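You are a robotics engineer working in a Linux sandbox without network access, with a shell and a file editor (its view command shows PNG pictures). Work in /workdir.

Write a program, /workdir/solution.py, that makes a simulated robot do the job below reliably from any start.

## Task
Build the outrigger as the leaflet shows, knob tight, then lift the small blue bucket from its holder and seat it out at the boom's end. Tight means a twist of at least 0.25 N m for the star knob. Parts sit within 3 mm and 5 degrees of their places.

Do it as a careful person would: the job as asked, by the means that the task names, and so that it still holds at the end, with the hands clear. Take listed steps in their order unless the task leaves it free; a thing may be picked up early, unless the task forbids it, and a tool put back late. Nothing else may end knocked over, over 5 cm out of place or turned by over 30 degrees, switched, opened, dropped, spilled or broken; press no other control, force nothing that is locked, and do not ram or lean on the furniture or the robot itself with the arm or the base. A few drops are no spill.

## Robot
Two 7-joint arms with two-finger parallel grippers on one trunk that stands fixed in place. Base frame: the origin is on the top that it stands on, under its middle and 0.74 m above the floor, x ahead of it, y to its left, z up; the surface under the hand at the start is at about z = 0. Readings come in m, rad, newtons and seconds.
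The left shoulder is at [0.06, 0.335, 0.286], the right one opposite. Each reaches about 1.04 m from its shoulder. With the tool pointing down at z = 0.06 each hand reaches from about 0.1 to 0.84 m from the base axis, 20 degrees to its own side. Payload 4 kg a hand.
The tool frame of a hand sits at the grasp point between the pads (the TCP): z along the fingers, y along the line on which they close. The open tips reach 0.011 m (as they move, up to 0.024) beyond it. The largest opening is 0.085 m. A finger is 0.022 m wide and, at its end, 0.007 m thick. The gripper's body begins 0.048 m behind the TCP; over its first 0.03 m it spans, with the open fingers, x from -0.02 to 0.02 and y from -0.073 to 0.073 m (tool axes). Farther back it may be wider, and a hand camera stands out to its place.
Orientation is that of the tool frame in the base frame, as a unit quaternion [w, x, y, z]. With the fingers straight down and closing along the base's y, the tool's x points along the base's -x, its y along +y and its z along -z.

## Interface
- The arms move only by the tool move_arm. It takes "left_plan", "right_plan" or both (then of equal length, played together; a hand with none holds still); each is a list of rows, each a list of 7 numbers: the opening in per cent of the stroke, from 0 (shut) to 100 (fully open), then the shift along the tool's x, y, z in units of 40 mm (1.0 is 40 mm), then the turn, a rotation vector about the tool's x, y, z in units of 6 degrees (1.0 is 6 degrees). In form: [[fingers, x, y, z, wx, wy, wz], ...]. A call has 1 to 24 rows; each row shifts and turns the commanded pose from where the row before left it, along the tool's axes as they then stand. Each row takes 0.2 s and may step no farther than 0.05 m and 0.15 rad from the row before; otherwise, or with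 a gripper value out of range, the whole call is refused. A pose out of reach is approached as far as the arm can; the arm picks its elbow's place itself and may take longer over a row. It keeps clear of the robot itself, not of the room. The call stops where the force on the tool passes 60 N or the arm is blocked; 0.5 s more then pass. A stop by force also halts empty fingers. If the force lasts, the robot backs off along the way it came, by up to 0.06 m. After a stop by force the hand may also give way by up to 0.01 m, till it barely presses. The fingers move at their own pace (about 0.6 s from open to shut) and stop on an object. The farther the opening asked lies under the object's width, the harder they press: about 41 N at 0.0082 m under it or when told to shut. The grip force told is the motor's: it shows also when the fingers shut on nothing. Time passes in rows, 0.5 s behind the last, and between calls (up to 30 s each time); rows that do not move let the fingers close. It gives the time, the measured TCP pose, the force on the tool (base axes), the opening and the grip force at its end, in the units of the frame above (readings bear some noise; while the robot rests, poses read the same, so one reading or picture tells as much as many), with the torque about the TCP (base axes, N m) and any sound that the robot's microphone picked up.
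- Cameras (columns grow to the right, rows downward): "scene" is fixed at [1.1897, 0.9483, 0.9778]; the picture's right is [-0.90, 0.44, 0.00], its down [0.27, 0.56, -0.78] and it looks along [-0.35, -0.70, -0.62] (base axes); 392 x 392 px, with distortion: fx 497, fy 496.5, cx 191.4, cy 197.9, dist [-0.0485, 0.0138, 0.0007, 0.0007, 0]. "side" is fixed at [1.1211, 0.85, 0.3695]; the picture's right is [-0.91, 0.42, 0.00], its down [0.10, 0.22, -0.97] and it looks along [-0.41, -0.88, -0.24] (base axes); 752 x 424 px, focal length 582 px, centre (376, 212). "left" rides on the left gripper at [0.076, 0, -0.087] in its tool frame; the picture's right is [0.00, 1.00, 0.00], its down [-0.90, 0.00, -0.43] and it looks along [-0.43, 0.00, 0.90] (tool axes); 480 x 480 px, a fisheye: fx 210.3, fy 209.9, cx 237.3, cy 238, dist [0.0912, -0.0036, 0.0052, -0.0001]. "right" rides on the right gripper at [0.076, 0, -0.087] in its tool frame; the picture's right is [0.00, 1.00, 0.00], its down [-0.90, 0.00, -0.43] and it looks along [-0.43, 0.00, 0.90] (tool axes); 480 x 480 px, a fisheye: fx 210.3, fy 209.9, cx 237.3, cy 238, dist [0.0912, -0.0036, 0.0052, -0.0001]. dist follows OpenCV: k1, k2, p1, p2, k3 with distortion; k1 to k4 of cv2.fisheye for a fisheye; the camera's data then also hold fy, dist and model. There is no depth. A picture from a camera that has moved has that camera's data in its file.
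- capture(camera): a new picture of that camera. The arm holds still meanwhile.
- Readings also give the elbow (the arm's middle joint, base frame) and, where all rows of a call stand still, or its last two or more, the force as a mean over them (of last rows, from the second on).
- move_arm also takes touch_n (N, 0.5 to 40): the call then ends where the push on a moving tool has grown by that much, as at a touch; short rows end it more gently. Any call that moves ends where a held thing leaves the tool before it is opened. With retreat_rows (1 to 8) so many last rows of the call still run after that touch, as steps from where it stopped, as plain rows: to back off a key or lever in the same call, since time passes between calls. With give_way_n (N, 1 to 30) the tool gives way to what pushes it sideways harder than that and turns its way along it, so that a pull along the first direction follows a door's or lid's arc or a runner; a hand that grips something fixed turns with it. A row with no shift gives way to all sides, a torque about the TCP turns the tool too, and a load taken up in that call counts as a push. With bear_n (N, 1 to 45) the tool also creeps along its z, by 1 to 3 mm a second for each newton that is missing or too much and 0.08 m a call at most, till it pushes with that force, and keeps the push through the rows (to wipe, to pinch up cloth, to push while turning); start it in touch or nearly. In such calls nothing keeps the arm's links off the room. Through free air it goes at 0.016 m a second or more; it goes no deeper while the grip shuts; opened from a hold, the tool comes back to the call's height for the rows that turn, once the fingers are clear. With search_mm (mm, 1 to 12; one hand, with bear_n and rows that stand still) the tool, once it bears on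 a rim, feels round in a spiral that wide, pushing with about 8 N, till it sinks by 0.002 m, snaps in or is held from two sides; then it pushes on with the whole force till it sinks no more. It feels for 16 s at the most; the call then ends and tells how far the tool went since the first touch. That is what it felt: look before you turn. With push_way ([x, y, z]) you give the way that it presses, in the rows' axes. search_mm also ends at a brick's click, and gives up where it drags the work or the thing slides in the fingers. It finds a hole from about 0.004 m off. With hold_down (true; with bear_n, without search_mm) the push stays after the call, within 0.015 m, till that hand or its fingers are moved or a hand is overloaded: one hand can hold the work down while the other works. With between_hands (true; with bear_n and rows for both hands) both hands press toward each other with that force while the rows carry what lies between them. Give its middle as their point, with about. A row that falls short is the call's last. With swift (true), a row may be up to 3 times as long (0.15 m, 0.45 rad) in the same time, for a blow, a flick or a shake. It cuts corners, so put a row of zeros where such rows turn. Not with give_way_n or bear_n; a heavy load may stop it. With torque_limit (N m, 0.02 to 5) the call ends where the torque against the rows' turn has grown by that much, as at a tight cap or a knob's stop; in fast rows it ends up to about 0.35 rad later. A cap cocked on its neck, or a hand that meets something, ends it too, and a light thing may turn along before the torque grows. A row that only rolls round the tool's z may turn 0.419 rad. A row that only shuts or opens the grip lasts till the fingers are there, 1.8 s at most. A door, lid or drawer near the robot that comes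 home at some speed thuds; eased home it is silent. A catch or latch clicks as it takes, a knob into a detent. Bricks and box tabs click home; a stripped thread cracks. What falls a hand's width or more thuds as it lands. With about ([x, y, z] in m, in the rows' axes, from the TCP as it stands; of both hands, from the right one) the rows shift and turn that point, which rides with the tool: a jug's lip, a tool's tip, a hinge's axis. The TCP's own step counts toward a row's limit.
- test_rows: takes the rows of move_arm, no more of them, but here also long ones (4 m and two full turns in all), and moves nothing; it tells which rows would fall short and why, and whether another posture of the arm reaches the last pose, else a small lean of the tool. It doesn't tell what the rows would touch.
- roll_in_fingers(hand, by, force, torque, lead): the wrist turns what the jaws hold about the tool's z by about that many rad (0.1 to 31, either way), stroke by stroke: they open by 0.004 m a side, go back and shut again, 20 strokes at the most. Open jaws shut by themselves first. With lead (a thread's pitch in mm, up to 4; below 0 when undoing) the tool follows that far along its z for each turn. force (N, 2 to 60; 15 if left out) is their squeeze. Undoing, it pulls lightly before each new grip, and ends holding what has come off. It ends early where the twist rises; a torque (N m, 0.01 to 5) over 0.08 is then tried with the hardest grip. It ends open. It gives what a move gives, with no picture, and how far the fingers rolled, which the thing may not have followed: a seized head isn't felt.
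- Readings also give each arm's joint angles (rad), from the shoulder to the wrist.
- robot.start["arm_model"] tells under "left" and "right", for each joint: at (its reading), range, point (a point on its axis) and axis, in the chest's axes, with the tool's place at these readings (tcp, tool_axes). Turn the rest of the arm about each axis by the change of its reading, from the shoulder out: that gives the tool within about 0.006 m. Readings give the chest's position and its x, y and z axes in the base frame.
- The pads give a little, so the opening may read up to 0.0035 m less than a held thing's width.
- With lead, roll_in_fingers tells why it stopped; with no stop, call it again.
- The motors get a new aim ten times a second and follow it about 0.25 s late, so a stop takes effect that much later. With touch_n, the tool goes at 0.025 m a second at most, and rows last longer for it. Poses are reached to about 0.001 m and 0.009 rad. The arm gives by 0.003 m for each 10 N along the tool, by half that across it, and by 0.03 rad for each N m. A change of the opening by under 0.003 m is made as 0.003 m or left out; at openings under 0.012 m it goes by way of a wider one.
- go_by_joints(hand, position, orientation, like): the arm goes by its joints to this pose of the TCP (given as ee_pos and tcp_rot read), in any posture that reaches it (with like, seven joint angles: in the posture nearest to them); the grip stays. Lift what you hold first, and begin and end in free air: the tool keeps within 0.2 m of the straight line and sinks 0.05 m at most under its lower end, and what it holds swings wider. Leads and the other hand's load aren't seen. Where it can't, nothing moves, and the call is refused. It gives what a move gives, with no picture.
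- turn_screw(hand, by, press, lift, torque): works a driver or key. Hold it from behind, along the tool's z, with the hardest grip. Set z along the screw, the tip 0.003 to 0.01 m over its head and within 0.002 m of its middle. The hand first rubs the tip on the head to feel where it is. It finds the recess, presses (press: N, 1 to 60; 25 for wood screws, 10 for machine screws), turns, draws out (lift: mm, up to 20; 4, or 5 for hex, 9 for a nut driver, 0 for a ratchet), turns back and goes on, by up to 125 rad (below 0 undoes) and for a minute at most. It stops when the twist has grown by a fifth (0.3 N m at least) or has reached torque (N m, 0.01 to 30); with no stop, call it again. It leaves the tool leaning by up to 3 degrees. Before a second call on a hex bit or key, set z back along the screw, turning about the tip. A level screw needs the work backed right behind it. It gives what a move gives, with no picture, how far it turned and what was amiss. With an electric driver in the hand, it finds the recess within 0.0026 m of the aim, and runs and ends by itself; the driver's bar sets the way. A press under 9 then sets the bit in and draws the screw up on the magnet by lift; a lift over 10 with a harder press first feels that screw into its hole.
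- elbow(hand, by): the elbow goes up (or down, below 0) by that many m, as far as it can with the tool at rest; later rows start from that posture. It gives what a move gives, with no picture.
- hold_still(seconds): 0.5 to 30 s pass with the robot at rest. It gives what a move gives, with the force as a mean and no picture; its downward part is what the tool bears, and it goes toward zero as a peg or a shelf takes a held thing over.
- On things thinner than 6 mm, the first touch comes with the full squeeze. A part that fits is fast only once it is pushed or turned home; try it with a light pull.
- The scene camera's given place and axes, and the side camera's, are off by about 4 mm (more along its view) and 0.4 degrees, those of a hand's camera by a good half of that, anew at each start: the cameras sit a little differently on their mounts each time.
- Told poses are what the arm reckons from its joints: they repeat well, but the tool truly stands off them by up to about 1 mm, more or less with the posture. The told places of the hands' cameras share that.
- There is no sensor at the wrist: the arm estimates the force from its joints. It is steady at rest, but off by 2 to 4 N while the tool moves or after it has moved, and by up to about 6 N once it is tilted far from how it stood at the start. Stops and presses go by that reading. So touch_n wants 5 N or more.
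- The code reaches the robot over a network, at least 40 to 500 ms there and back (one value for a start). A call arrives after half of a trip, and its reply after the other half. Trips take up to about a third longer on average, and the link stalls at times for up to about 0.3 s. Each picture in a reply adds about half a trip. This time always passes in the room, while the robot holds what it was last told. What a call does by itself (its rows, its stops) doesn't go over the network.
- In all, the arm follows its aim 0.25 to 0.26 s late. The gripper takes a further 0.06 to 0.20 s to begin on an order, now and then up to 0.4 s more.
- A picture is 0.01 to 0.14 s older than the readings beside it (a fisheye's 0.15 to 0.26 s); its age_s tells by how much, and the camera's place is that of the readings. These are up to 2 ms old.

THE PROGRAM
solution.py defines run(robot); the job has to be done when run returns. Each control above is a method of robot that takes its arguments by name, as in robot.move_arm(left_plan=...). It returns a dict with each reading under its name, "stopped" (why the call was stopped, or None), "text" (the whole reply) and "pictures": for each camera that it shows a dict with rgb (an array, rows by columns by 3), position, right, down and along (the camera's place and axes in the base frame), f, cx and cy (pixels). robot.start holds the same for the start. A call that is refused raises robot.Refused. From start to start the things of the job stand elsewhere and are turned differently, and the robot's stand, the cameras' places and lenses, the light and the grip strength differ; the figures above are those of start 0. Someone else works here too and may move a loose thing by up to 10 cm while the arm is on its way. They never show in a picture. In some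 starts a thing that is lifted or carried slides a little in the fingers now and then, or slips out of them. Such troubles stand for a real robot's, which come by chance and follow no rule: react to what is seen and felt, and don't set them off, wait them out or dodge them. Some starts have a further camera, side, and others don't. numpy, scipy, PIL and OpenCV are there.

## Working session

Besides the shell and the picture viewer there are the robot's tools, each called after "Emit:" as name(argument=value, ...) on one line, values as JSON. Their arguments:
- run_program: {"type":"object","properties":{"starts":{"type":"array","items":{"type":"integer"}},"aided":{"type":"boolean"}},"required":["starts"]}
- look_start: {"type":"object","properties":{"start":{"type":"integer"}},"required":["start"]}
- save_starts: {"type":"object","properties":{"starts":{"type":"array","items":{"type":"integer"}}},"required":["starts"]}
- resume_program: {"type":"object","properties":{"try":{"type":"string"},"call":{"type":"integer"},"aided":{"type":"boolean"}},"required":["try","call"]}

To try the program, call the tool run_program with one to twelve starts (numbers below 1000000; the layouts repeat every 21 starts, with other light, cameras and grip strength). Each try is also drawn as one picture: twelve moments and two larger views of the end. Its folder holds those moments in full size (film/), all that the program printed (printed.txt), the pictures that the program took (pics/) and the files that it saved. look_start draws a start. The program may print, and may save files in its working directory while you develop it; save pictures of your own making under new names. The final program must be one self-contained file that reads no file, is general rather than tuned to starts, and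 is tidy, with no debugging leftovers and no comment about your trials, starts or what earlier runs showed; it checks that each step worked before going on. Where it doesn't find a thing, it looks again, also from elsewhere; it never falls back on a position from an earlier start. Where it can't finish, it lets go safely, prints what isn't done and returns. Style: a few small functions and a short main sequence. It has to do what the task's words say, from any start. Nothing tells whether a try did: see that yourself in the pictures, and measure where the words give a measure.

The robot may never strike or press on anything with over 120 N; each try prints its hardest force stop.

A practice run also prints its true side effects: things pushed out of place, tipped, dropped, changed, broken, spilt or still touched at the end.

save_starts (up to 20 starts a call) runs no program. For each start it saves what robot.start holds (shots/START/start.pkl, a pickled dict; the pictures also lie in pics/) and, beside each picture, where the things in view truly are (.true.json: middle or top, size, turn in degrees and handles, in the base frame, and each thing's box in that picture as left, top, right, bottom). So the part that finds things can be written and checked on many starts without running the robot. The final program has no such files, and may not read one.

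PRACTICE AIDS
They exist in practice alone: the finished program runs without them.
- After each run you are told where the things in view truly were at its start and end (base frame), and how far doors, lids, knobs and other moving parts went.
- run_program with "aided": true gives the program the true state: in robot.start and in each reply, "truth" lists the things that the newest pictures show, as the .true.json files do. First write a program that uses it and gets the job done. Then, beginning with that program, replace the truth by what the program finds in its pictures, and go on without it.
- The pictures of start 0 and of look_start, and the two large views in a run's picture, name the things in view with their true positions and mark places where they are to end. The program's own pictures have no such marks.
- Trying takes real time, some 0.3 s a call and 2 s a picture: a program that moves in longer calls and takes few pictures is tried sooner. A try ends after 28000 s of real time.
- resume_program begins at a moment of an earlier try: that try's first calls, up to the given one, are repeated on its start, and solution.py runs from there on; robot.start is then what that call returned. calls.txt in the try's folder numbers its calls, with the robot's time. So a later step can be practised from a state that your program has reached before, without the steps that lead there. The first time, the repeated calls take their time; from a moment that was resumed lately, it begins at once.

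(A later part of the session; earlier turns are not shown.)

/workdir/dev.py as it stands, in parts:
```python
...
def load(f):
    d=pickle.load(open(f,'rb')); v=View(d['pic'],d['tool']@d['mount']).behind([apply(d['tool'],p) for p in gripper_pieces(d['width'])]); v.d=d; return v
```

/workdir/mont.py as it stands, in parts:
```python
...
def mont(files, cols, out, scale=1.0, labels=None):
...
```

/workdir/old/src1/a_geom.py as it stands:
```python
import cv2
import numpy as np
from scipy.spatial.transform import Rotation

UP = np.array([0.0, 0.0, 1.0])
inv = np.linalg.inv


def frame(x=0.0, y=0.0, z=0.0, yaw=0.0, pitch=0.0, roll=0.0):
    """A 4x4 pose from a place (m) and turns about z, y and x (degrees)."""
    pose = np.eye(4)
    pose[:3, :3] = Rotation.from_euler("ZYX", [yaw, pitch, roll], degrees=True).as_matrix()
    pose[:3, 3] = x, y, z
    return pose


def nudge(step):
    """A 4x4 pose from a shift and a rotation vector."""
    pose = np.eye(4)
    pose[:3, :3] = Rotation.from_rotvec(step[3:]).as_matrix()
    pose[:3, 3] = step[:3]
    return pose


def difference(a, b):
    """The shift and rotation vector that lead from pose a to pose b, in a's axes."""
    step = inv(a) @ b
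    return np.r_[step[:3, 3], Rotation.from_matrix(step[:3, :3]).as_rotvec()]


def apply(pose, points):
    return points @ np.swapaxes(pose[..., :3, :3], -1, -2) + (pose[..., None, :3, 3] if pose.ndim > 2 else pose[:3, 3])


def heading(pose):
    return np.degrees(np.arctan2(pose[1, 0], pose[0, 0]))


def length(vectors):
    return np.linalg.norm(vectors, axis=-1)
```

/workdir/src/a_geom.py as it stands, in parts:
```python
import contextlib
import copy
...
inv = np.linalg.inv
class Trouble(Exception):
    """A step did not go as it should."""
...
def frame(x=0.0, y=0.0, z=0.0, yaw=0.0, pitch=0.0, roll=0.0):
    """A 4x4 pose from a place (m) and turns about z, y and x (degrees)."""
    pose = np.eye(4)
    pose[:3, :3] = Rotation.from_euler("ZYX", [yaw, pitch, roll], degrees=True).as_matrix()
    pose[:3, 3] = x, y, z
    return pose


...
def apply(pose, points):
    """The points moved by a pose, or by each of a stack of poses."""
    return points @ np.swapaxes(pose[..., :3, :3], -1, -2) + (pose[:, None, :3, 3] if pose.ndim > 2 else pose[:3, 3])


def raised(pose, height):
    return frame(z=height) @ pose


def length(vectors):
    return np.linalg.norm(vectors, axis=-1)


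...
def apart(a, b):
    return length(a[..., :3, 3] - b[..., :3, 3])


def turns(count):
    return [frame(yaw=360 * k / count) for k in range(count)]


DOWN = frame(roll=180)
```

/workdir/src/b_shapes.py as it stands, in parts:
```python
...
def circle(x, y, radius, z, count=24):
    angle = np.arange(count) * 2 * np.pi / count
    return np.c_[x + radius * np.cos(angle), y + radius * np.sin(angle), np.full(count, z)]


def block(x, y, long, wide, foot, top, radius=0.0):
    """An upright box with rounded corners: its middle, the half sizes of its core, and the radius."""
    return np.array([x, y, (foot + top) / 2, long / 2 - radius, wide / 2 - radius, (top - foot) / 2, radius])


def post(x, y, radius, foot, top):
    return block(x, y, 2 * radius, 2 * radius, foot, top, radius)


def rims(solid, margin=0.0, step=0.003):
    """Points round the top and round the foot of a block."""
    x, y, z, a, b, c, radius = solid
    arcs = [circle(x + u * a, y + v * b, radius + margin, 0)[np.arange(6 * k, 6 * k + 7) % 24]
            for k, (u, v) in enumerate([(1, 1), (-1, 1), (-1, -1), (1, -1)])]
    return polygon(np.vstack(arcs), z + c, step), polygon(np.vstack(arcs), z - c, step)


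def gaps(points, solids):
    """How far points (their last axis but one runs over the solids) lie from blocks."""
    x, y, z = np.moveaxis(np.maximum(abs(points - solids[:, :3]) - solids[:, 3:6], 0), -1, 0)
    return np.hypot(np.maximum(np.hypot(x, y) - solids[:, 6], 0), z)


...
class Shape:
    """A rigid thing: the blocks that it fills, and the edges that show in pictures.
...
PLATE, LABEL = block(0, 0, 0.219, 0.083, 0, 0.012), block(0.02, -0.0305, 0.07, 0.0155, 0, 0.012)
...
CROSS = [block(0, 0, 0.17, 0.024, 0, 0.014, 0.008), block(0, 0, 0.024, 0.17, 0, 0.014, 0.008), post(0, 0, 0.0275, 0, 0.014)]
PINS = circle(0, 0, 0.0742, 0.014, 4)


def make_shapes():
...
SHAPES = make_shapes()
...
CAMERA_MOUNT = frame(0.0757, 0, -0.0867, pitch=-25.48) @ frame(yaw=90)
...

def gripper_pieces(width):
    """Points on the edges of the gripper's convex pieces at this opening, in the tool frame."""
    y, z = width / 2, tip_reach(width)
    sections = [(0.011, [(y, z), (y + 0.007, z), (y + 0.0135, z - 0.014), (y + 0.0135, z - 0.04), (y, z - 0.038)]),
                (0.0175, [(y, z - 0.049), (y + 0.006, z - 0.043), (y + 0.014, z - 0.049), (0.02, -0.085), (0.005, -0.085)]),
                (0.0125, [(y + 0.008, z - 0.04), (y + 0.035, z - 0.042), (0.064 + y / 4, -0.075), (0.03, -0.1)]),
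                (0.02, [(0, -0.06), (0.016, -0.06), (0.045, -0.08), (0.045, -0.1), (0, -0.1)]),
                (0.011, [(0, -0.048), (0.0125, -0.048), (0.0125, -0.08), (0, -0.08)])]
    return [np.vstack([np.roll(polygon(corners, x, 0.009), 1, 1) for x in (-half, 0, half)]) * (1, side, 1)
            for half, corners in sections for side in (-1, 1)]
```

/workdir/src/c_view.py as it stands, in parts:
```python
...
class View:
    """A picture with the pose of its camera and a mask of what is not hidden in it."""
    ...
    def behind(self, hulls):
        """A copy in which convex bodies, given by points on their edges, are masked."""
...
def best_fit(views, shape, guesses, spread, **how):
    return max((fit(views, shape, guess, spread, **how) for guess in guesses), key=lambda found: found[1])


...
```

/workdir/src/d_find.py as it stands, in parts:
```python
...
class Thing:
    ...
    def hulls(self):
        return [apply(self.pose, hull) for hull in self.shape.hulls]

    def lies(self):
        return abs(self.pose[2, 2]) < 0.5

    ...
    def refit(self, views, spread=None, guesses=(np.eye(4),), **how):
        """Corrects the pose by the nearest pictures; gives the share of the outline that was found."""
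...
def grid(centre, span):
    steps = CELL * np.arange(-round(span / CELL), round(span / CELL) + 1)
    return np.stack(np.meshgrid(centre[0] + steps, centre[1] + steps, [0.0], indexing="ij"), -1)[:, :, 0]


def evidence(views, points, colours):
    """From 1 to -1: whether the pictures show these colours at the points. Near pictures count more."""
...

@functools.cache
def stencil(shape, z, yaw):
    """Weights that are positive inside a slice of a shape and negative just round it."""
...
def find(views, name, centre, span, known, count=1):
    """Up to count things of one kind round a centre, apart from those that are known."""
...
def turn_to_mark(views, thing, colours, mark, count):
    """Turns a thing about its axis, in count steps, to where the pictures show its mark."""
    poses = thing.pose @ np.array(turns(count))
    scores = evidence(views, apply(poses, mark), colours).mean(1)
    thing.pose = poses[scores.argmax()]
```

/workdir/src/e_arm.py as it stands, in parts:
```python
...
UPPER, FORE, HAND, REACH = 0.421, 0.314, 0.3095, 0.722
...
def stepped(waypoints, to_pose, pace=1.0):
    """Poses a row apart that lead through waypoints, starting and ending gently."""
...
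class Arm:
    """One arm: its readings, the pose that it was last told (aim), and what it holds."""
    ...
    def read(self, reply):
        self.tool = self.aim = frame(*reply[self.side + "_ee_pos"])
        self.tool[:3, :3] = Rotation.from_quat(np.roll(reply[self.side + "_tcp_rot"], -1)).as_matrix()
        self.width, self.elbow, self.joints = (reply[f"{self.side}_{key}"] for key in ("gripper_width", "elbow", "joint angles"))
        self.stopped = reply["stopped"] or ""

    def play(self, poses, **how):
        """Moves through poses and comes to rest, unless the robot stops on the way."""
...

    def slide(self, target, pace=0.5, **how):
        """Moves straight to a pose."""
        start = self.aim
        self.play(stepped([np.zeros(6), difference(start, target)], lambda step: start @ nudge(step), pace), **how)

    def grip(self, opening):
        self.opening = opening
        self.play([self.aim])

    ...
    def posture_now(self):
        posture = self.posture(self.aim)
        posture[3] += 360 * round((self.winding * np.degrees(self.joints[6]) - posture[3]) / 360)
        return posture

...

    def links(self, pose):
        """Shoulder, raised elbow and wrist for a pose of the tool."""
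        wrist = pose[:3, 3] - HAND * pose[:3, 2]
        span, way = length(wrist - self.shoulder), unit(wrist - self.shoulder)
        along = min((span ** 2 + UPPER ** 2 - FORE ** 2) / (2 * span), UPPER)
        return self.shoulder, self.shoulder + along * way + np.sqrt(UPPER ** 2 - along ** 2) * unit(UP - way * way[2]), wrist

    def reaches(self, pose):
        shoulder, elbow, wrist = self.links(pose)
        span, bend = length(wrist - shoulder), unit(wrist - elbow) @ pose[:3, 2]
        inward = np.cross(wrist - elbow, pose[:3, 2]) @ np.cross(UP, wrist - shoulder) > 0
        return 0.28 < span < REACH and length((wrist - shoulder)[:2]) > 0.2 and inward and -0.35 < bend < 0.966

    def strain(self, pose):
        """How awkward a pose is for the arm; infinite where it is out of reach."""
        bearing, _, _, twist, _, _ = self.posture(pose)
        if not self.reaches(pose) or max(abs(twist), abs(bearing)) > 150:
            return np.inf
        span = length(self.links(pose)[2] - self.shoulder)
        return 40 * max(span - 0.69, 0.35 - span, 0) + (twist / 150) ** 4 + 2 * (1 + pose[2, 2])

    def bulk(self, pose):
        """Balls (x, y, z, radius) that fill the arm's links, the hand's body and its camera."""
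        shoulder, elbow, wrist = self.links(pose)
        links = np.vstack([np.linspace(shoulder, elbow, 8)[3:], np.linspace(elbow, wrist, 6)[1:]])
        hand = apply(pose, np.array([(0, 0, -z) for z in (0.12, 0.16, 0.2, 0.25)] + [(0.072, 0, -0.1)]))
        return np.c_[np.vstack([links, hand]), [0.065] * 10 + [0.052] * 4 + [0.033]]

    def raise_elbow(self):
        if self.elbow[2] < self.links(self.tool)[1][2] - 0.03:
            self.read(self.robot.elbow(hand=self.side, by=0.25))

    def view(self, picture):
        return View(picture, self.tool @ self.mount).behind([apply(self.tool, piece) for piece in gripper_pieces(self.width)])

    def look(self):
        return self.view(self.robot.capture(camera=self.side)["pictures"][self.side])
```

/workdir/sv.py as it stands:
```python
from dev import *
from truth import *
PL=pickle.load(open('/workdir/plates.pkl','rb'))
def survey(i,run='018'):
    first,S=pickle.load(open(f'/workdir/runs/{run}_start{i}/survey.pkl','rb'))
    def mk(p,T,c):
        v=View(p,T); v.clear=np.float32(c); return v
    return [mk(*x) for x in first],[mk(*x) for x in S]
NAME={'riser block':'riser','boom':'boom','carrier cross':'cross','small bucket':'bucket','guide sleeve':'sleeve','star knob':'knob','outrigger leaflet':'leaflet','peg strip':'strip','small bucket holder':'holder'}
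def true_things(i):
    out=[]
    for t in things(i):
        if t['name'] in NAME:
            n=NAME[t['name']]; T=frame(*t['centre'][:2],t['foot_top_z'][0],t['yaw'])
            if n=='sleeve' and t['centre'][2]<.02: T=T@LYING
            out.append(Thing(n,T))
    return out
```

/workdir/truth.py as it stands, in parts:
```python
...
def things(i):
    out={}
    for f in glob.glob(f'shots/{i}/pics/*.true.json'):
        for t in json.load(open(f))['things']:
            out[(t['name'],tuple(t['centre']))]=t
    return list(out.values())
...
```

View /workdir/v/a.png

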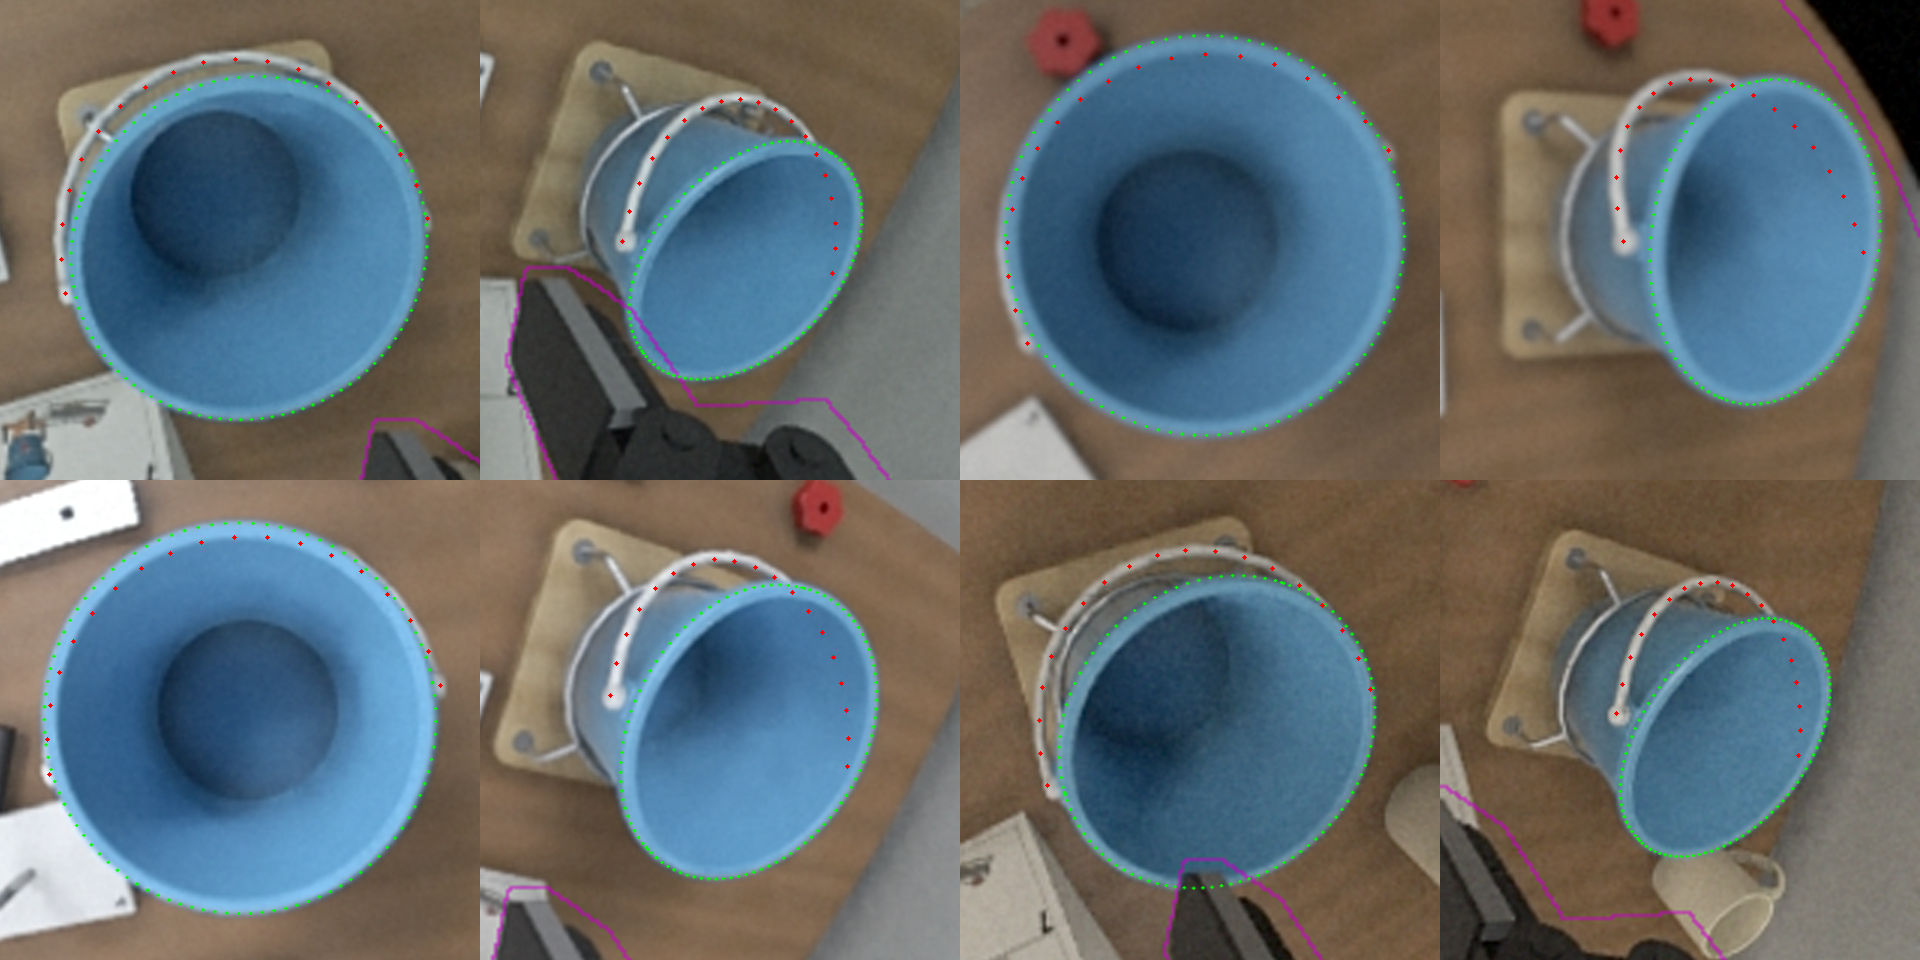

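```bash
cd /workdir && python3 - <<'E'
s=open('src/b_shapes.py').read()
s=s.replace('''PINS = circle(0, 0, 0.0742, 0.014, 4)
''','''PINS = circle(0, 0, 0.0742, 0.014, 4)
HANDLE = apply(frame(z=0.12, roll=25), circle(0, 0, 1, 0, 120)[:61] * (0.086, -0.094, 0))
''')
s=s.replace('''def gripper_pieces(width):''','''@functools.cache
def gripper_pieces(width):''')
open('src/b_shapes.py','w').write(s)
s=open('src/e_arm.py').read()
s=s.replace('''    def view(self, picture):
        return View(picture, self.tool @ self.mount).behind([apply(self.tool, piece) for piece in gripper_pieces(self.width)])

    def look(self):
        return self.view(self.robot.capture(camera=self.side)["pictures"][self.side])
''','''    def look(self, picture=None):
        """What the hand's camera sees past the gripper."""
        picture = picture or self.robot.capture(camera=self.side)["pictures"][self.side]
        return View(picture, self.tool @ self.mount).behind([apply(self.tool, piece) for piece in gripper_pieces(self.width)])
''')
s=s.replace('''    def slide(self, target, pace=0.5, **how):''','''    def slide(self, target, pace=0.4, **how):''')
s=s.replace('''    def links(self, pose):''','''    def above(self, pose, rise, radius=None):
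        """The pose raised, with the wrist drawn in as far as that needs."""
        posture = self.posture(raised(pose, rise))
        height = self.links(pose)[2][2] + rise - self.shoulder[2]
        posture[1] = min(radius or posture[1], np.sqrt(max((REACH - 0.001) ** 2 - height ** 2, 0)))
        return self.pose(posture)

    def links(self, pose):''')
open('src/e_arm.py','w').write(s)
E
cat > src/f_plan.py <<'E'
# ---------------------------------------------------------------- keeping clear

class Obstacles:
    def __init__(self, things):
        self.solids = np.vstack([thing.shape.solids for thing in things])
        self.frames = inv(np.array([thing.pose for thing in things for _ in thing.shape.solids]))

    def distances(self, points):
        return gaps(np.swapaxes(apply(self.frames, points), 0, 1), self.solids).min(1)

    def clearance(self, arm, pose, points):
        """The least gap round the arm at this pose, and round points that ride with its tool."""
        balls = arm.bulk(pose)
        return min((self.distances(balls[:, :3]) - balls[:, 3]).min(), self.distances(apply(pose, points)).min())


def finger_points(width):
    return np.vstack(gripper_pieces(width))


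def arm_as_thing(arm):
    balls = np.vstack([arm.bulk(arm.tool), [*arm.tool[:3, 3] - 0.04 * arm.tool[:3, 2], 0.07]])
    return Thing("arm", np.eye(4), Shape([post(x, y, r, z - r, z + r) for x, y, z, r in balls]))


def route(arm, target, obstacles, lowest=0.0):
    """The lowest way up, across and down to a pose that keeps the arm and its load clear of things."""
    points = finger_points(max(arm.width, arm.opening * STROKE / 100))
    if arm.load:
        points = np.vstack([points, apply(arm.held, arm.load.shape.skin)])
    start, goal = arm.posture_now(), arm.posture(target)
    room = [min(0.02, obstacles.clearance(arm, pose, points) - 0.003) for pose in (arm.aim, target)]
    heights = [(None, z) for z in (0, 0.08, 0.11, 0.14, 0.17, 0.21, 0.26, 0.32, 0.39, 0.46)]
    for radius, height in heights + list(itertools.product((0.33, 0.45, 0.6), (0.26, 0.32, 0.39, 0.46))):
        over = [arm.posture(arm.above(pose, max(0, height - pose[2, 3], lowest - pose[2, 3]), radius)) for pose in (arm.aim, target)]
        over[0][3] = start[3]
        up, across, down = (stepped(leg, arm.pose) for leg in ([start, over[0]], over, [over[1], goal]))
        if (all(arm.reaches(pose) and apply(pose, points)[:, 2].min() > 0.045 for pose in across[2:])
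                and all(obstacles.clearance(arm, pose, points) > need
                        for leg, need in ((across, 0.02), (up, room[0]), (down, room[1])) for pose in leg)):
            return stepped([start, *over, goal], arm.pose, 0.7 if arm.load else 1.0)
    raise Trouble(f"there is no clear way for the {arm.side} arm")


def separation(a, b):
    return (length(a[:, None, :3] - b[:, :3]) - a[:, 3:] - b[:, 3]).min()


def make_way(arm, swept, obstacles):
    """Takes an idle arm out of the space that the other one is about to sweep."""
    if separation(arm.bulk(arm.tool), swept) > 0.1 and arm.tool[2, 3] > 0.28:
        return
    rests = [arm.pose((bearing, 0.3, 0.34, 0, 0, 0)) for bearing in range(-100, 101, 20)]
    for rest in sorted(rests, key=lambda pose: -separation(arm.bulk(pose), swept)):
        if separation(arm.bulk(rest), swept) > 0.03 and obstacles.clearance(arm, rest, finger_points(STROKE)) > 0.03:
            with contextlib.suppress(Trouble):
                return arm.play(route(arm, rest, obstacles, 0.32))
    raise Trouble(f"the {arm.side} arm is in the way")


# ---------------------------------------------------------------- choosing a grasp

WIDTHS = {"riser": 0.036, "boom": 0.034, "knob": 0.04, "cross": 0.024, "sleeve": 0.0158, "bucket": 0.0087}
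SYMMETRY = {"riser": 2, "boom": 1, "knob": 24, "cross": 4, "sleeve": 24, "bucket": 1}
# Where the finger tips go on each part (the camera is on the side of x), and how little that is liked.
HOLDS = {"riser": [(frame(x, 0, 0.007), 15 * abs(x)) for x in (0, -0.025, 0.025, -0.05, 0.05)],
         "boom": [(frame(x, 0, 0.0015, yaw), 15 * abs(x + 0.025) + (yaw == 0) / 2)
                  for x in (-0.07, -0.05, -0.03, -0.01, 0.01, 0.03) for yaw in (180, 0)],
         "knob": [(frame(z=0.004), 0)],
         "cross": [(frame(0.045, 0, 0.003, yaw), (yaw == 0) * 1.5) for yaw in (180, 0)],
         "sleeve": [(frame(z=0.038), 0)],
         "bucket": [(frame(yaw=turn) @ frame(0, 0.072, 0.107, roll=-8.5) @ frame(yaw=yaw), abs(turn) / 200)
                    for turn in range(-60, 61, 20) for yaw in (0, 180)]}
Plan = collections.namedtuple("Plan", "cost arm thing pick place grasp")


def open_width(name):
    return WIDTHS[name] + (0.034 if name == "bucket" else 0.024)


def grasp_at(hold, width, lean=0, roll=0):
    """The tool's pose when its lowest finger tip is level with a hold, leaning away from its camera."""
    pose = frame(pitch=-lean, roll=roll) @ DOWN @ frame(z=-0.015)
    return hold @ raised(pose, -apply(pose, finger_points(width))[:, 2].min())


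def grasps(thing):
    """The ways to hold a part: the tool's pose in the part's frame, and a cost."""
    width = WIDTHS[thing.name]
    if thing.lies():
        return [(inv(LYING) @ grasp_at(frame(0.014, 0, 0.0012, 180), width, lean), 0) for lean in (35, 45, 55)]
    rolls = (0, -3, 3, -5, 5, -7, 7, -9, 9) if thing.name in ("riser", "boom") else (0,)
    return [(grasp_at(hold, width, lean, roll), cost + abs(roll) / 4 + abs(lean) / 40)
            for hold, cost in HOLDS[thing.name] for lean in (0, 10, 20, 30, 42, -15) for roll in rolls]


def lift_for(thing):
    """How far a part has to go straight up to be free of what it stands on."""
    return 0.06 if thing.pose[2, 3] > 0.009 else 0.02


def best_pose(arm, options, rise, points, obstacles):
    """Of (cost, pose) options, cheapest first, the best one where the hand has room to come and go."""
    best = np.inf, None
    for cost, pose in options:
        if cost < best[0] and obstacles.clearance(arm, pose, points) > 0.0005 and (arm.bulk(pose) @ (0, 0, 1, -1)).min() > 0:
            room = min(obstacles.clearance(arm, raised(pose, z), points) for z in (0.008, 0.03, rise))
            if room > 0.003:
                best = min(best, (cost + 120 * max(0.016 - room, 0), pose), key=lambda option: option[0])
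    return best


def plan_move(arms, thing, seats, entry, obstacles):
    """The arm and the grasp that best take a part to one of its (pose, cost) seats, or None."""
    def in_reach(arm, poses, rise):
        costs = [(cost + max(arm.strain(pose), arm.strain(raised(pose, rise))), pose) for pose, cost in poses]
        return sorted((option for option in costs if option[0] < np.inf), key=lambda option: option[0])

    aspects = [np.eye(4), inv(LYING) @ frame(yaw=180) @ LYING] if thing.lies() else turns(SYMMETRY[thing.name])
    lift, points, options, best = lift_for(thing), finger_points(open_width(thing.name)), [], None
    for arm, (grasp, cost) in itertools.product(arms, grasps(thing)):
        picks = in_reach(arm, [(thing.pose @ aspect @ grasp, cost) for aspect in aspects], lift)
        places = picks and in_reach(arm, [(seat @ grasp, cost) for seat, cost in seats], entry)
        if places:
            options.append((picks[0][0] + places[0][0], arm, grasp, picks, places))
    for least, arm, grasp, picks, places in sorted(options, key=lambda option: option[0]):
        if best and least >= best.cost - 0.9:
            break
        pick_cost, pick = best_pose(arm, picks, max(lift, 0.05), points, obstacles)
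        place_cost, place = best_pose(arm, places if pick is not None else [], entry + 0.03, points, obstacles)
        if pick_cost + place_cost < (best.cost if best else np.inf):
            best = Plan(pick_cost + place_cost, arm, thing, pick, place, grasp)
    return best
E
sed -i 's/^import contextlib$/import collections\nimport contextlib/' src/a_geom.py
sed -i 's/^UPPER, FORE, HAND, REACH = .*/UPPER, FORE, HAND, REACH, STROKE = 0.421, 0.314, 0.3095, 0.722, 0.085/' src/e_arm.py
cat > src/g_bench.py <<'E'
# ---------------------------------------------------------------- the bench

# Places to look down from, in the plate's frame: a first round, then one from elsewhere and lower.
STATIONS = [[(-0.22, -0.08, 0.32), (0.04, -0.1, 0.32), (0.28, -0.06, 0.32), (0.48, 0.0, 0.32), (0.15, 0.14, 0.32)],
            [(-0.25, 0.15, 0.32), (-0.1, -0.2, 0.2), (0.16, -0.2, 0.2), (0.45, -0.2, 0.2), (0.4, 0.2, 0.32), (0.2, 0.05, 0.24)]]
COUNTS = {"leaflet": 1, "bucket": 1, "strip": 1, "cross": 1, "knob": 1, "boom": 1, "riser": 1, "sleeve": 4}


class Bench:
    """Both arms, and what is known of the things on the table."""

    def __init__(self, robot):
        self.robot, self.things, self.views = robot, [], []
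        self.arms = [Arm(robot, side) for side in ("left", "right")]
        columns = [post(*arm.shoulder[:2], 0.055, 0, 0.35) for arm in self.arms]
        self.fixtures = [Thing("trunk", np.eye(4), Shape(columns + [post(0, 0, 0.06, 0, 0.14), post(0, 0, 0.025, 0, 1.0)]))]

    def named(self, name, seated=None):
        return [thing for thing in self.things if thing.name == name and seated in (None, thing.seated)]

    def other(self, arm):
        return self.arms[arm is self.arms[0]]

    def obstacles(self, *but, more=()):
        return Obstacles([thing for thing in self.fixtures + self.things if thing not in but] + list(more))

    def travel(self, arm, target, lowest=0.0):
        path = route(arm, target, self.obstacles(arm.load), lowest)
        make_way(self.other(arm), np.vstack([arm.bulk(pose) for pose in path]), self.obstacles(more=[arm_as_thing(arm)]))
        arm.play(path)
        if arm.stopped:
            raise Trouble(arm.stopped)
        arm.raise_elbow()

    def look_over(self, point):
        """A picture, if one can be had, with a hand's camera over a point and its tool at that height."""
        obstacles, options = self.obstacles(), []
        for arm, twist, turn in itertools.product(self.arms, (0, -60, 60), (0, -15, 15)):
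            x, y, _ = point - arm.shoulder
            posture = np.degrees(np.arctan2(y, x)) + turn, max(np.hypot(x, y) - 0.07, 0.33), point[2], twist, 0, 0
            pose = arm.above(arm.pose(posture), 0)
            if obstacles.clearance(arm, pose, finger_points(STROKE)) > 0.03:
                options.append((length((pose @ arm.mount)[:2, 3] - point[:2]) + 0.02 * arm.strain(pose), arm, pose))
        for _, arm, pose in sorted(options, key=lambda option: option[0])[:6]:
            with contextlib.suppress(Trouble):
                self.travel(arm, pose, point[2])
                return [arm.look().behind(arm_as_thing(self.other(arm)).hulls())]
        return []

    def find_plate(self):
        """Finds the fixed plate, which sets the place of the work and a limit behind it."""
        pictures, hands = self.robot.start["pictures"], [arm.side for arm in self.arms]
        views = [arm.look(pictures[arm.side]) for arm in self.arms] + [View(pictures[key]) for key in pictures if key not in hands]
        for x, y in ((0.45, 0), (0.4, -0.3), (0.4, 0.3), (0.3, -0.5), (0.3, 0.5), (0, 0)):
            self.things = find(views, "plate", (0.4, 0), 0.85, self.fixtures)
            if self.things:
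                self.plate = self.things[0]
                turn_to_mark(views, self.plate, "yellow", rims(LABEL, -0.004)[0], 2)
                self.plate.seated = True
                return self.fixtures.append(Thing("limit", self.plate.pose, Shape([block(-0.6, 0, 0.3, 3, 0, 1.2)])))
            views += self.look_over(np.array([x, y, 0.32])) if x else []
        raise Trouble("the plate was not found")

    def survey(self):
        """Looks over the table and finds anew all that is loose; looks again from elsewhere for what is missing."""
        self.views = []
        for stations in STATIONS:
            for station in stations:
                self.views += self.look_over(apply(self.plate.pose, np.array(station)))
            self.things = [thing for thing in self.things if thing.seated]
            self.sort_out(self.views)
            if all(len(self.named(name)) == count for name, count in COUNTS.items() if name != "strip"):
                return

    def sort_out(self, views):
        """Finds the loose things in pictures, the large ones first, so that what they hide is left out."""
        self.plate.refit(views) if not self.named("riser", seated=True) else None
        for name, count in COUNTS.items():
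            count -= len(self.named(name))
            centre = apply(self.plate.pose, np.array([0.12, 0, 0]))
            self.things += find(views, name, centre, 0.62, self.things + self.fixtures, count) if count else []
            for thing in self.named(name) * (name in ("leaflet", "bucket")):
                if name == "bucket" and not thing.seated:
                    turn_to_mark(views, thing, "pale", HANDLE, 180)
                    self.things.append(Thing("holder", raised(thing.pose, -0.014)))
                views = [view.behind(thing.hulls()) for view in views]

    def free_spots(self, thing, goal, reserved):
        """(Pose, cost) seats on bare table amid the known things, clear of them and of reserved room."""
        outline = cv2.convexHull(np.float32([other.pose[:2, 3] for other in self.things]))
        cells = [cell for cell in grid(goal[:3, 3], 0.6)[::7, ::7].reshape(-1, 3)
                 if cv2.pointPolygonTest(outline, tuple(cell[:2]), True) > 0.01]
        obstacles, spots = self.obstacles(thing, more=reserved), []
        foot = rims(block(0, 0, *np.ptp(thing.shape.skin, axis=0)[:2], 0, 0.01), step=0.02)[0]
        for cell in sorted(cells, key=lambda cell: length(cell - goal[:3, 3]) + length(cell - thing.pose[:3, 3]) / 2):
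            for turn in turns(12):
                points = apply(frame(*cell) @ turn, foot)
                if obstacles.distances(points).min() > 0.05 and evidence(self.views, points, "table").min() > 0:
                    spots.append((frame(*cell) @ turn, len(spots) / 200))
            if len(spots) > 150:
                break
        return spots
E
cat > src/h_job.py <<'E'
# ---------------------------------------------------------------- handling parts

# Each part in the leaflet's order: what it goes on, its seat there, and how far above that it enters.
Step = collections.namedtuple("Step", "name base seat entry")
STEPS = [Step("riser", "plate", frame(z=0.012), 0.067), Step("boom", "plate", frame(0.07, 0, 0.044), 0.035),
         Step("knob", "plate", frame(-0.045, 0, 0.0633), 0.016), Step("cross", "boom", frame(0.135, 0, 0.012), 0.013),
         *[Step("sleeve", "cross", frame(*pin), 0.034) for pin in PINS], Step("bucket", "cross", frame(z=0.014), 0.058)]


class Held:
    """A part's outline in the frame of the tool that holds it."""

    def __init__(self, shape, held):
        self.shape, self.held = shape, held

    def outline(self, eye):
        lines, tint = self.shape.outline(apply(inv(self.held), eye))
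        return apply(self.held, lines.reshape(-1, 3)).reshape(-1, 2, 3), tint


def still_held(arm):
    return abs(arm.width + 0.001 - WIDTHS[arm.load.name]) < 0.004


def measure_hold(arm):
    """Sees how the load lies in the fingers, where it may have slid; gives the picture with the load masked."""
    if not still_held(arm):
        raise Trouble(f"the {arm.load.name} is not in the fingers")
    view, small = arm.look(), arm.load.name in ("sleeve", "knob")
    spread = (0.001, 0.0002, 0.002, 0.003, 0.015, 0.003) if small else (0.002, 0.0005, 0.002, 0.03, 0.04, 0.01)
    outline = Held(arm.load.shape, arm.held)
    tool, share = fit([view], outline, arm.tool, spread)
    if share < 0.7:
        guesses = [arm.tool @ frame(x, 0, z, pitch=pitch) for x, z, pitch in itertools.product((-0.005, 0, 0.005), (0, 0.006), (-5, 0, 5))]
        tool, share = max((tool, share + 0.1), best_fit([view], outline, guesses, spread), key=lambda found: found[1])
    arm.held = inv(arm.tool) @ tool @ arm.held
    arm.load.pose = arm.tool @ arm.held
    return view.behind(arm.load.hulls())


def pick_up(bench, plan):
    """Looks at a part from close by, grips it and lifts it."""
    arm, thing = plan.arm, plan.thing
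    arm.opening = 100 * open_width(thing.name) / STROKE
    bench.travel(arm, arm.above(plan.pick, 0.05))
    before = thing.pose
    if thing.refit([arm.look()]) < 0.45 or apart(before, thing.pose) > 0.012:
        raise Trouble(f"the {thing.name} is not where it was")
    pick = thing.pose @ inv(before) @ plan.pick
    arm.slide(raised(pick, 0.025))
    arm.slide(pick, touch_n=10)
    if apart(arm.tool, pick) > 0.003:
        raise Trouble(f"the fingers met something over the {thing.name}")
    arm.grip(0)
    arm.load, arm.held = thing, inv(plan.grasp)
    if not still_held(arm):
        raise Trouble(f"the fingers missed the {thing.name}")
    arm.slide(raised(arm.aim, lift_for(thing)))


def lower_onto(arm, seat, entry):
    """Lowers the load till it rests on its seat, feeling round for the hole where it lands too high."""
    arm.slide(raised(seat, entry + 0.005) @ inv(arm.held))
    for _ in range(4):
        arm.slide(raised(arm.aim, seat[2, 3] - (arm.aim @ arm.held)[2, 3] - 0.008), touch_n=8)
        if not still_held(arm) or (arm.tool @ arm.held)[2, 3] - seat[2, 3] < 0.004:
            return
        arm.play([arm.aim], bear_n=10, search_mm=4, push_way=(-arm.tool[2, :3]).tolist())
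    raise Trouble(f"the {arm.load.name} does not go onto its seat")


def let_go(arm):
    """Opens the fingers and draws them up and clear."""
    thing, arm.load = arm.load, None
    arm.grip(100 * open_width(thing.name) / STROKE)
    arm.slide(raised(arm.aim, 0.025))
    arm.slide(arm.above(arm.aim, 0.03))


def carry(bench, plan, entry, base=None):
    """Takes a part to the planned place, which goes with its base, and sees it resting there."""
    arm, thing, seat = plan.arm, plan.thing, plan.place @ inv(plan.grasp)
    pick_up(bench, plan)
    measure_hold(arm)
    bench.travel(arm, arm.above(seat @ inv(arm.held), entry + 0.025))
    view = measure_hold(arm)
    if base:
        seen = copy.copy(base)
        if seen.refit([view], (0.001, 0.001, 0.0003, 0.001, 0.001, 0.005)) > 0.5:
            seat = seen.pose @ inv(base.pose) @ seat
    lower_onto(arm, seat, entry)
    let_go(arm)
    thing.pose = seat
    if thing.refit([arm.look()], guesses=turns(18)[:3] if thing.name == "knob" else turns(1)) < 0.4 or apart(thing.pose, seat) > 0.004:
        raise Trouble(f"the {thing.name} is not on its seat")


def set_aside(bench, thing, goal):
    """Stands a part on a free spot of the table, as near to a goal as may be."""
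    plan = plan_move(bench.arms, thing, bench.free_spots(thing, goal, footprints(bench, STEPS)), 0.01, bench.obstacles(thing))
    if plan:
        carry(bench, plan, 0.01)
    return bool(plan)


# ---------------------------------------------------------------- the job

def seat_of(bench, step):
    """Where a part belongs, by its base as that was seen or as it is to stand."""
    bases = bench.named(step.base, seated=True)
    return (bases[0].pose if bases else seat_of(bench, next(other for other in STEPS if other.name == step.base))) @ step.seat


def footprints(bench, steps):
    """The parts of these steps on their seats, drawn out down to the table."""
    def drawn_out(step):
        solids = SHAPES[step.name].solids + (0, 0, -0.1, 0, 0, 0.1, 0)
        return Thing(step.name, seat_of(bench, step), Shape(solids))
    return [drawn_out(step) for step in steps]


def plan_step(bench, step):
    """The best plan to bring one of the loose parts of a step to its seat, or None."""
    seat, count = seat_of(bench, step), SYMMETRY[step.name]
    seats = [(seat @ turn, 0) for turn in turns(count)]
    if step.name == "bucket":
        seat[:3, :3] = bench.plate.pose[:3, :3]
        seats = [(seat @ turn, 3 * (k > 0)) for k, turn in enumerate(turns(8))]
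    plans = [plan_move(bench.arms, thing, seats, step.entry, bench.obstacles(thing)) for thing in bench.named(step.name, False)]
    return min(filter(None, plans), key=lambda plan: plan.cost, default=None)


def fit_part(bench, step):
    """Clears a part's seat, then brings the part there, by way of the table if no one grasp will do."""
    for _ in range(8):
        parts, seat = bench.named(step.name, seated=False), seat_of(bench, step)
        if not parts:
            raise Trouble(f"no {step.name} was found")
        loose = [thing for thing in bench.things if thing.name in WIDTHS and not thing.seated and thing not in parts]
        room = Obstacles(footprints(bench, [step]))
        blockers = [thing for thing in loose if thing.name != "bucket" and room.distances(np.vstack(thing.hulls())).min() < 0.02]
        plan = not blockers and plan_step(bench, step)
        if plan:
            carry(bench, plan, step.entry, bench.named(step.base)[0])
            plan.thing.seated = True
            return plan.thing
        neighbours = sorted(loose + parts[1:], key=lambda thing: apart(thing.pose, parts[0].pose))
        if not any(set_aside(bench, thing, seat if thing in parts else thing.pose) for thing in blockers or parts + neighbours[:2]):
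            break
    raise Trouble(f"there is no way to bring the {step.name} to its seat")


def tighten(bench, knob):
    """Turns the knob down its stud till it is tight."""
    seat, fingers = knob.pose, finger_points(open_width("knob"))
    obstacles, grasp = bench.obstacles(knob), grasp_at(frame(z=0.003), WIDTHS["knob"])
    options = []
    for arm, turn in itertools.product(bench.arms, turns(24)):
        sweep = [raised(seat @ turn @ frame(yaw=yaw) @ grasp, 0.002) for yaw in range(-100, 101, 25)]
        room = min(obstacles.clearance(arm, pose, fingers) for pose in sweep)
        options.append((max(map(arm.strain, sweep)) + 200 * max(0.02 - room, 0), arm, seat @ turn @ grasp))
    _, arm, pose = min(options, key=lambda option: option[0])
    arm.opening = 100 * open_width("knob") / STROKE
    bench.travel(arm, arm.above(pose, 0.05))
    arm.slide(raised(pose, 0.025))
    arm.slide(pose, touch_n=10)
    for _ in range(4):
        reply = bench.robot.roll_in_fingers(hand=arm.side, by=20, force=15, torque=TIGHT, lead=1.25)
        arm.read(reply)
        arm.slide(raised(pose, arm.tool[2, 3] - pose[2, 3]), pace=1)
        if "rose to the torque" in reply["text"]:
            break
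    arm.slide(arm.above(arm.aim, 0.055))
    knob.pose = raised(knob.pose, -0.0073)


TIGHT = 0.55


def persist(bench, action, *details):
    """Does a step; after a mishap it frees the hands, looks over the table anew and tries again."""
    for attempt in range(5, -1, -1):
        try:
            return action(bench, *details)
        except Trouble as trouble:
            print(f"{trouble}; looking again" if attempt else trouble)
            free_hands(bench)
            if not attempt:
                raise
            bench.survey()


def free_hands(bench):
    """Sets down what a hand still holds, and raises the open hands."""
    for arm in bench.arms:
        if arm.load and still_held(arm):
            with contextlib.suppress(Trouble):
                arm.slide(raised(arm.aim, 0.0))
        arm.load = None
        arm.grip(max(arm.opening, 100 * (arm.width + 0.02) / STROKE) if arm.width < 0.06 else 100)
        with contextlib.suppress(Trouble):
            arm.slide(arm.above(arm.aim, max(0, 0.2 - arm.tool[2, 3])))


def run(robot):
    bench = Bench(robot)
    bench.find_plate()
    bench.survey()
    for step in STEPS:
        thing = persist(bench, fit_part, step)
        if step.name == "knob":
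            persist(bench, tighten, thing)
    free_hands(bench)
E
cat > t16.py <<'E'
# plans on true layouts, no robot
from sv import *
class R: pass
def bench_for(i):
    r=R(); r.start=start(i); 
    import dev; dev.camera_mount=lambda p: CAMERA_MOUNT
    b=Bench(r); b.plate=Thing('plate',PL[i%21]); b.plate.seated=True
    b.things=[b.plate]+true_things(i)
    if not b.named('holder'): b.things.append(Thing('holder',raised(b.named('bucket')[0].pose,-.014)))
    b.fixtures.append(Thing("limit", b.plate.pose, Shape([block(-0.6, 0, 0.3, 3, 0, 1.2)])))
    return b
import dev
def fake_carry(bench,plan,entry,base=None):
    a=plan.arm; g=plan.grasp; tilt=np.degrees(np.arccos(-plan.pick[2,2])); sp=[length(a.links(p)[2]-a.shoulder) for p in(plan.pick,plan.place)]
    s=f"{plan.thing.name[:4]}{'' if base else '>TABLE'}:{a.side[0]} c{plan.cost:.1f} t{tilt:.0f}"+(f" r{abs(np.degrees(np.arcsin(plan.pick[2,1]))):.0f}" if abs(plan.pick[2,1])>.01 and plan.thing.name!='bucket' else '')
    def go(T):
        p=route(a,T,bench.obstacles(a.load)); a.aim=a.tool=T; a.joints=[0]*6+[a.winding*np.radians(a.posture(T)[3])]; return max(q[2,3] for q in p)
    try:
        a.opening=100*open_width(plan.thing.name)/STROKE; a.width=open_width(plan.thing.name)
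        go(a.above(plan.pick,.05)); a.aim=raised(plan.pick,lift_for(plan.thing)); a.load=plan.thing; a.held=inv(g); a.opening=0; a.width=WIDTHS[plan.thing.name]
        s+=f" h{go(a.above(plan.place,entry+.025)):.2f}"; a.aim=a.above(plan.place,.055)
    except Trouble as e: s+=' NOROUTE'
    a.load=None
    plan.thing.pose=plan.place@inv(g); out.append(s)
dev.carry=fake_carry; dev.evidence=lambda v,p,c: np.ones(len(p))
if __name__=='__main__':
  for i in map(int,sys.argv[1:]):
    t0=time.time(); b=bench_for(i); out=[]
    try:
        for st in STEPS: fit_part(b,st)
    except Trouble as e: out.append('FAIL '+str(e))
    print(i,' | '.join(out),f'({time.time()-t0:.0f}s)',flush=True)
E
python3 t16.py 0 1 2 3 4 5 6 7 8 9 10 > /tmp/a.txt 2>&1 & python3 t16.py 11 12 13 14 15 16 17 18 19 20 > /tmp/b.txt 2>&1; wait; cat /tmp/a.txt /tmp/b.txt
```

```text
0 rise:r c1.4 t0 h0.14 | boom:r c1.5 t0 h0.13 | knob:r c0.3 t10 h0.13 | cros:l c0.0 t0 h0.12 | slee:l c0.0 t0 h0.21 | slee:l c0.3 t10 h0.19 | slee:l c1.1 t20 h0.19 | slee:r c1.4 t30 h0.19 | buck:r c0.3 t9 h0.32 (6s)
/workdir/t16.py:14: RuntimeWarning: invalid value encountered in arccos
  a=plan.arm; g=plan.grasp; tilt=np.degrees(np.arccos(-plan.pick[2,2])); sp=[length(a.links(p)[2]-a.shoulder) for p in(plan.pick,plan.place)]
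1 slee>TABLE:l c0.0 t0 h0.17 | rise:r c0.1 t0 h0.14 | boom:l c0.1 t0 h0.13 | knob:r c0.7 t20 h0.13 | cros:r c0.0 t0 h0.12 | slee:l c0.0 t0 h0.21 | slee:r c0.0 t0 h0.19 | slee:l c0.0 tnan h0.19 | slee:r c0.7 t15 h0.19 | buck:r c0.2 t9 h0.32 (7s)
2 rise:l c0.0 t0 h0.13 | slee>TABLE:l c0.0 t0 h0.11 | boom:l c0.1 t0 h0.13 | slee>TABLE:l c0.0 t0 h0.11 | slee>TABLE:l c0.0 t0 h0.11 | slee>TABLE:l c0.0 t0 h0.11 | slee>TABLE:r c0.0 t0 h0.11 | slee>TABLE:l c0.0 t0 h0.11 | slee>TABLE:l c0.0 t0 h0.11 | slee>TABLE:l c0.0 t0 h0.11 | slee>TABLE:l c0.0 t0 h0.11 | FAIL there is no way to bring the knob to its seat (21s)
3 rise:r c0.1 t0 h0.14 | boom:r c3.8 t9 r9 h0.21 | knob:r c0.6 t10 h0.13 | slee>TABLE:l c0.0 t0 h0.11 | cros:l c0.0 t0 h0.12 | slee:l c0.0 t0 h0.21 | slee:l c0.3 t10 h0.21 | slee:l c0.3 t10 h0.19 | slee:r c0.3 t10 h0.26 | buck:r c0.2 t9 h0.32 (6s)
4 rise:l c0.0 t0 h0.14 | boom:r c0.5 t0 h0.14 | knob:r c0.0 t0 h0.13 | cros:r c0.0 t0 h0.12 | slee:r c0.0 t0 h0.21 | slee:r c0.0 t0 h0.19 | slee:l c0.0 t0 h0.19 | slee:l c0.0 t0 h0.19 | buck:r c0.2 t9 h0.32 (6s)
5 rise:l c0.1 t0 h0.14 | boom:r c0.6 t0 h0.13 | knob:r c0.5 t15 h0.13 | cros:l c0.0 t0 h0.12 | slee:l c0.0 t0 h0.21 | slee:r c0.0 t0 h0.19 | slee:r c0.0 t0 h0.19 | slee:l c1.5 t30 h0.19 | buck:l c0.6 t13 h0.32 (5s)
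6 rise:r c0.4 t10 h0.13 | boom:r c3.7 t9 r9 h0.21 | knob:r c2.0 t20 h0.21 | FAIL there is no way to bring the cross to its seat (2s)
7 rise:r c0.1 t0 h0.13 | slee>TABLE:r c0.0 t0 h0.14 | boom:r c2.8 t16 r5 h0.13 | slee>TABLE:r c0.0 t0 h0.11 | slee>TABLE:r c0.0 t0 h0.11 | slee>TABLE:r c0.0 t0 h0.11 | slee>TABLE:r c0.0 t0 h0.11 | slee>TABLE:r c0.0 t0 h0.11 | slee>TABLE:r c0.0 t0 h0.11 | slee>TABLE:r c0.0 t0 h0.11 | slee>TABLE:r c0.0 t0 h0.11 | FAIL there is no way to bring the knob to its seat (17s)
8 slee>TABLE:r c0.0 t0 h0.14 | rise:r c0.1 t0 h0.13 | boom:r c0.3 t0 h0.13 | knob:r c0.0 t0 h0.13 | cros:r c0.0 t0 h0.14 | slee:r c0.0 t0 h0.21 | slee:r c0.0 t0 h0.19 | slee:r c0.3 t10 h0.19 | slee:r c0.7 t10 h0.19 | buck:r c0.3 t9 h0.32 (5s)
9 slee>TABLE:r c0.0 tnan h0.13 | rise:l c0.0 t0 h0.13 | slee>TABLE:l c0.0 tnan h0.11 | boom:l c0.1 t0 h0.13 | knob:r c2.0 t20 h0.17 | cros:r c0.0 t0 h0.14 | slee:l c0.0 t0 h0.21 | slee:r c0.0 t0 h0.19 | slee:l c0.0 t0 h0.19 | slee:l c0.0 t0 h0.19 | buck:r c0.2 t9 h0.32 (6s)
10 rise:l c0.9 t0 h0.14 | boom:r c1.1 t15 h0.13 | knob:l c1.2 t20 h0.13 | slee>TABLE:r c0.9 t0 h0.11 | cros:r c0.1 t0 h0.12 | slee:r c0.0 t0 h0.21 | slee:r c0.0 t0 h0.21 | slee:r c0.5 t0 h0.19 | slee:l c0.3 t10 h0.21 | buck:r c2.8 t9 h0.32 (6s)
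/workdir/t16.py:14: RuntimeWarning: invalid value encountered in arccos
  a=plan.arm; g=plan.grasp; tilt=np.degrees(np.arccos(-plan.pick[2,2])); sp=[length(a.links(p)[2]-a.shoulder) for p in(plan.pick,plan.place)]
11 rise:l c0.0 t0 h0.14 | slee>TABLE:r c0.0 tnan h0.11 | boom:l c0.2 t0 h0.13 | knob:r c1.8 t30 h0.14 | cros:r c0.0 t0 h0.12 | slee:l c0.0 t0 h0.19 | slee:l c0.0 t0 h0.19 | slee:l c0.0 t0 h0.19 | slee:r c0.3 t10 h0.19 | buck:r c0.2 t9 h0.32 (7s)
12 rise:l c0.0 t0 h0.13 | FAIL there is no way to bring the boom to its seat (1s)
13 rise:r c1.2 t0 h0.13 | boom:r c4.1 t17 r9 h0.13 | knob:r c0.0 t0 h0.13 | slee>TABLE:l c0.0 t0 h0.11 | cros:l c0.0 t0 h0.12 | slee:r c0.0 t0 h0.19 | slee:r c0.3 t10 h0.19 | slee:r c0.3 t10 h0.19 | slee:r c0.6 t10 h0.26 | buck:r c0.1 t8 h0.32 (6s)
14 rise:l c0.0 t0 h0.14 | boom:l c0.4 t0 h0.13 | knob:r c0.8 t20 h0.17 | cros:r c0.0 t0 h0.12 | slee:l c0.0 t0 h0.21 | slee:l c0.0 t0 h0.19 | slee:r c0.3 t10 h0.19 | slee:r c0.5 t0 h0.19 | buck:r c0.2 t9 h0.32 (6s)
15 rise:l c0.2 t0 h0.13 | boom:r c1.0 t0 h0.13 | knob:l c0.2 t0 h0.13 | cros:r c0.9 t20 h0.12 | slee:r c0.0 t0 h0.19 | slee:r c0.0 t0 h0.21 | slee:r c0.0 t0 h0.19 | slee:r c0.0 t0 h0.21 | buck:l c1.2 t8 NOROUTE (5s)
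16 FAIL there is no way to bring the riser to its seat (0s)
17 rise:r c0.3 t0 h0.14 | FAIL there is no way to bring the boom to its seat (1s)
18 slee>TABLE:r c0.0 t0 h0.17 | rise:r c0.2 t0 h0.13 | slee>TABLE:l c0.0 t0 h0.11 | boom:r c4.3 t17 r9 h0.13 | knob:r c0.3 t10 h0.13 | cros:l c0.0 t0 h0.14 | slee:l c0.0 t0 h0.21 | slee:r c0.0 t0 h0.19 | slee:l c0.3 t10 h0.19 | slee:l c1.1 t20 h0.21 | buck:r c0.3 t8 h0.32 (6s)
19 rise:l c0.0 t0 h0.14 | boom:l c0.1 t0 h0.13 | knob:r c0.3 t10 h0.13 | cros:r c0.0 t0 h0.12 | slee:r c0.3 t10 h0.19 | slee:l c0.5 t15 h0.19 | slee:r c0.8 t15 h0.19 | slee:r c1.5 t0 h0.19 | buck:r c0.2 t9 h0.32 (7s)
20 rise:r c0.1 t0 h0.14 | boom:r c5.3 t9 r9 h0.14 | knob:r c0.3 t10 h0.14 | slee>TABLE:l c0.0 t0 h0.11 | cros:l c0.0 t0 h0.13 | slee:l c0.0 t0 h0.21 | slee:l c0.3 t10 h0.20 | slee:l c0.3 t10 h0.20 | slee:l c0.9 t0 h0.20 | buck:r c0.4 t9 h0.32 (7s)
```

```bash
cd /workdir && cat > t17.py <<'E'
from t16 import *
def top(b,label):
    im=np.full((420,640,3),235,np.uint8)
    px=lambda p:(np.c_[p[:,0]+.5,.5-p[:,1]]*520).astype(np.int32)
    for t in b.things+b.fixtures[:1]:
        for h in t.hulls():
            cv2.polylines(im,[cv2.convexHull(px(apply(inv(b.plate.pose),h)))],True,(0,0,0) if not t.seated else (200,0,0),1)
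    for t in footprints(b,STEPS[:4]):
        for h in t.hulls(): cv2.polylines(im,[cv2.convexHull(px(apply(inv(b.plate.pose),h)))],True,(0,160,0),1)
    cv2.putText(im,label,(5,20),0,.7,(0,0,255),2); return im
if __name__=='__main__':
    mont([top(bench_for(i),str(i)) for i in map(int,sys.argv[1:])],3,'v/a.png',1)
E
python3 t17.py 2 7 6 12 16 17 15 10 9
```

```text
(no output)
```

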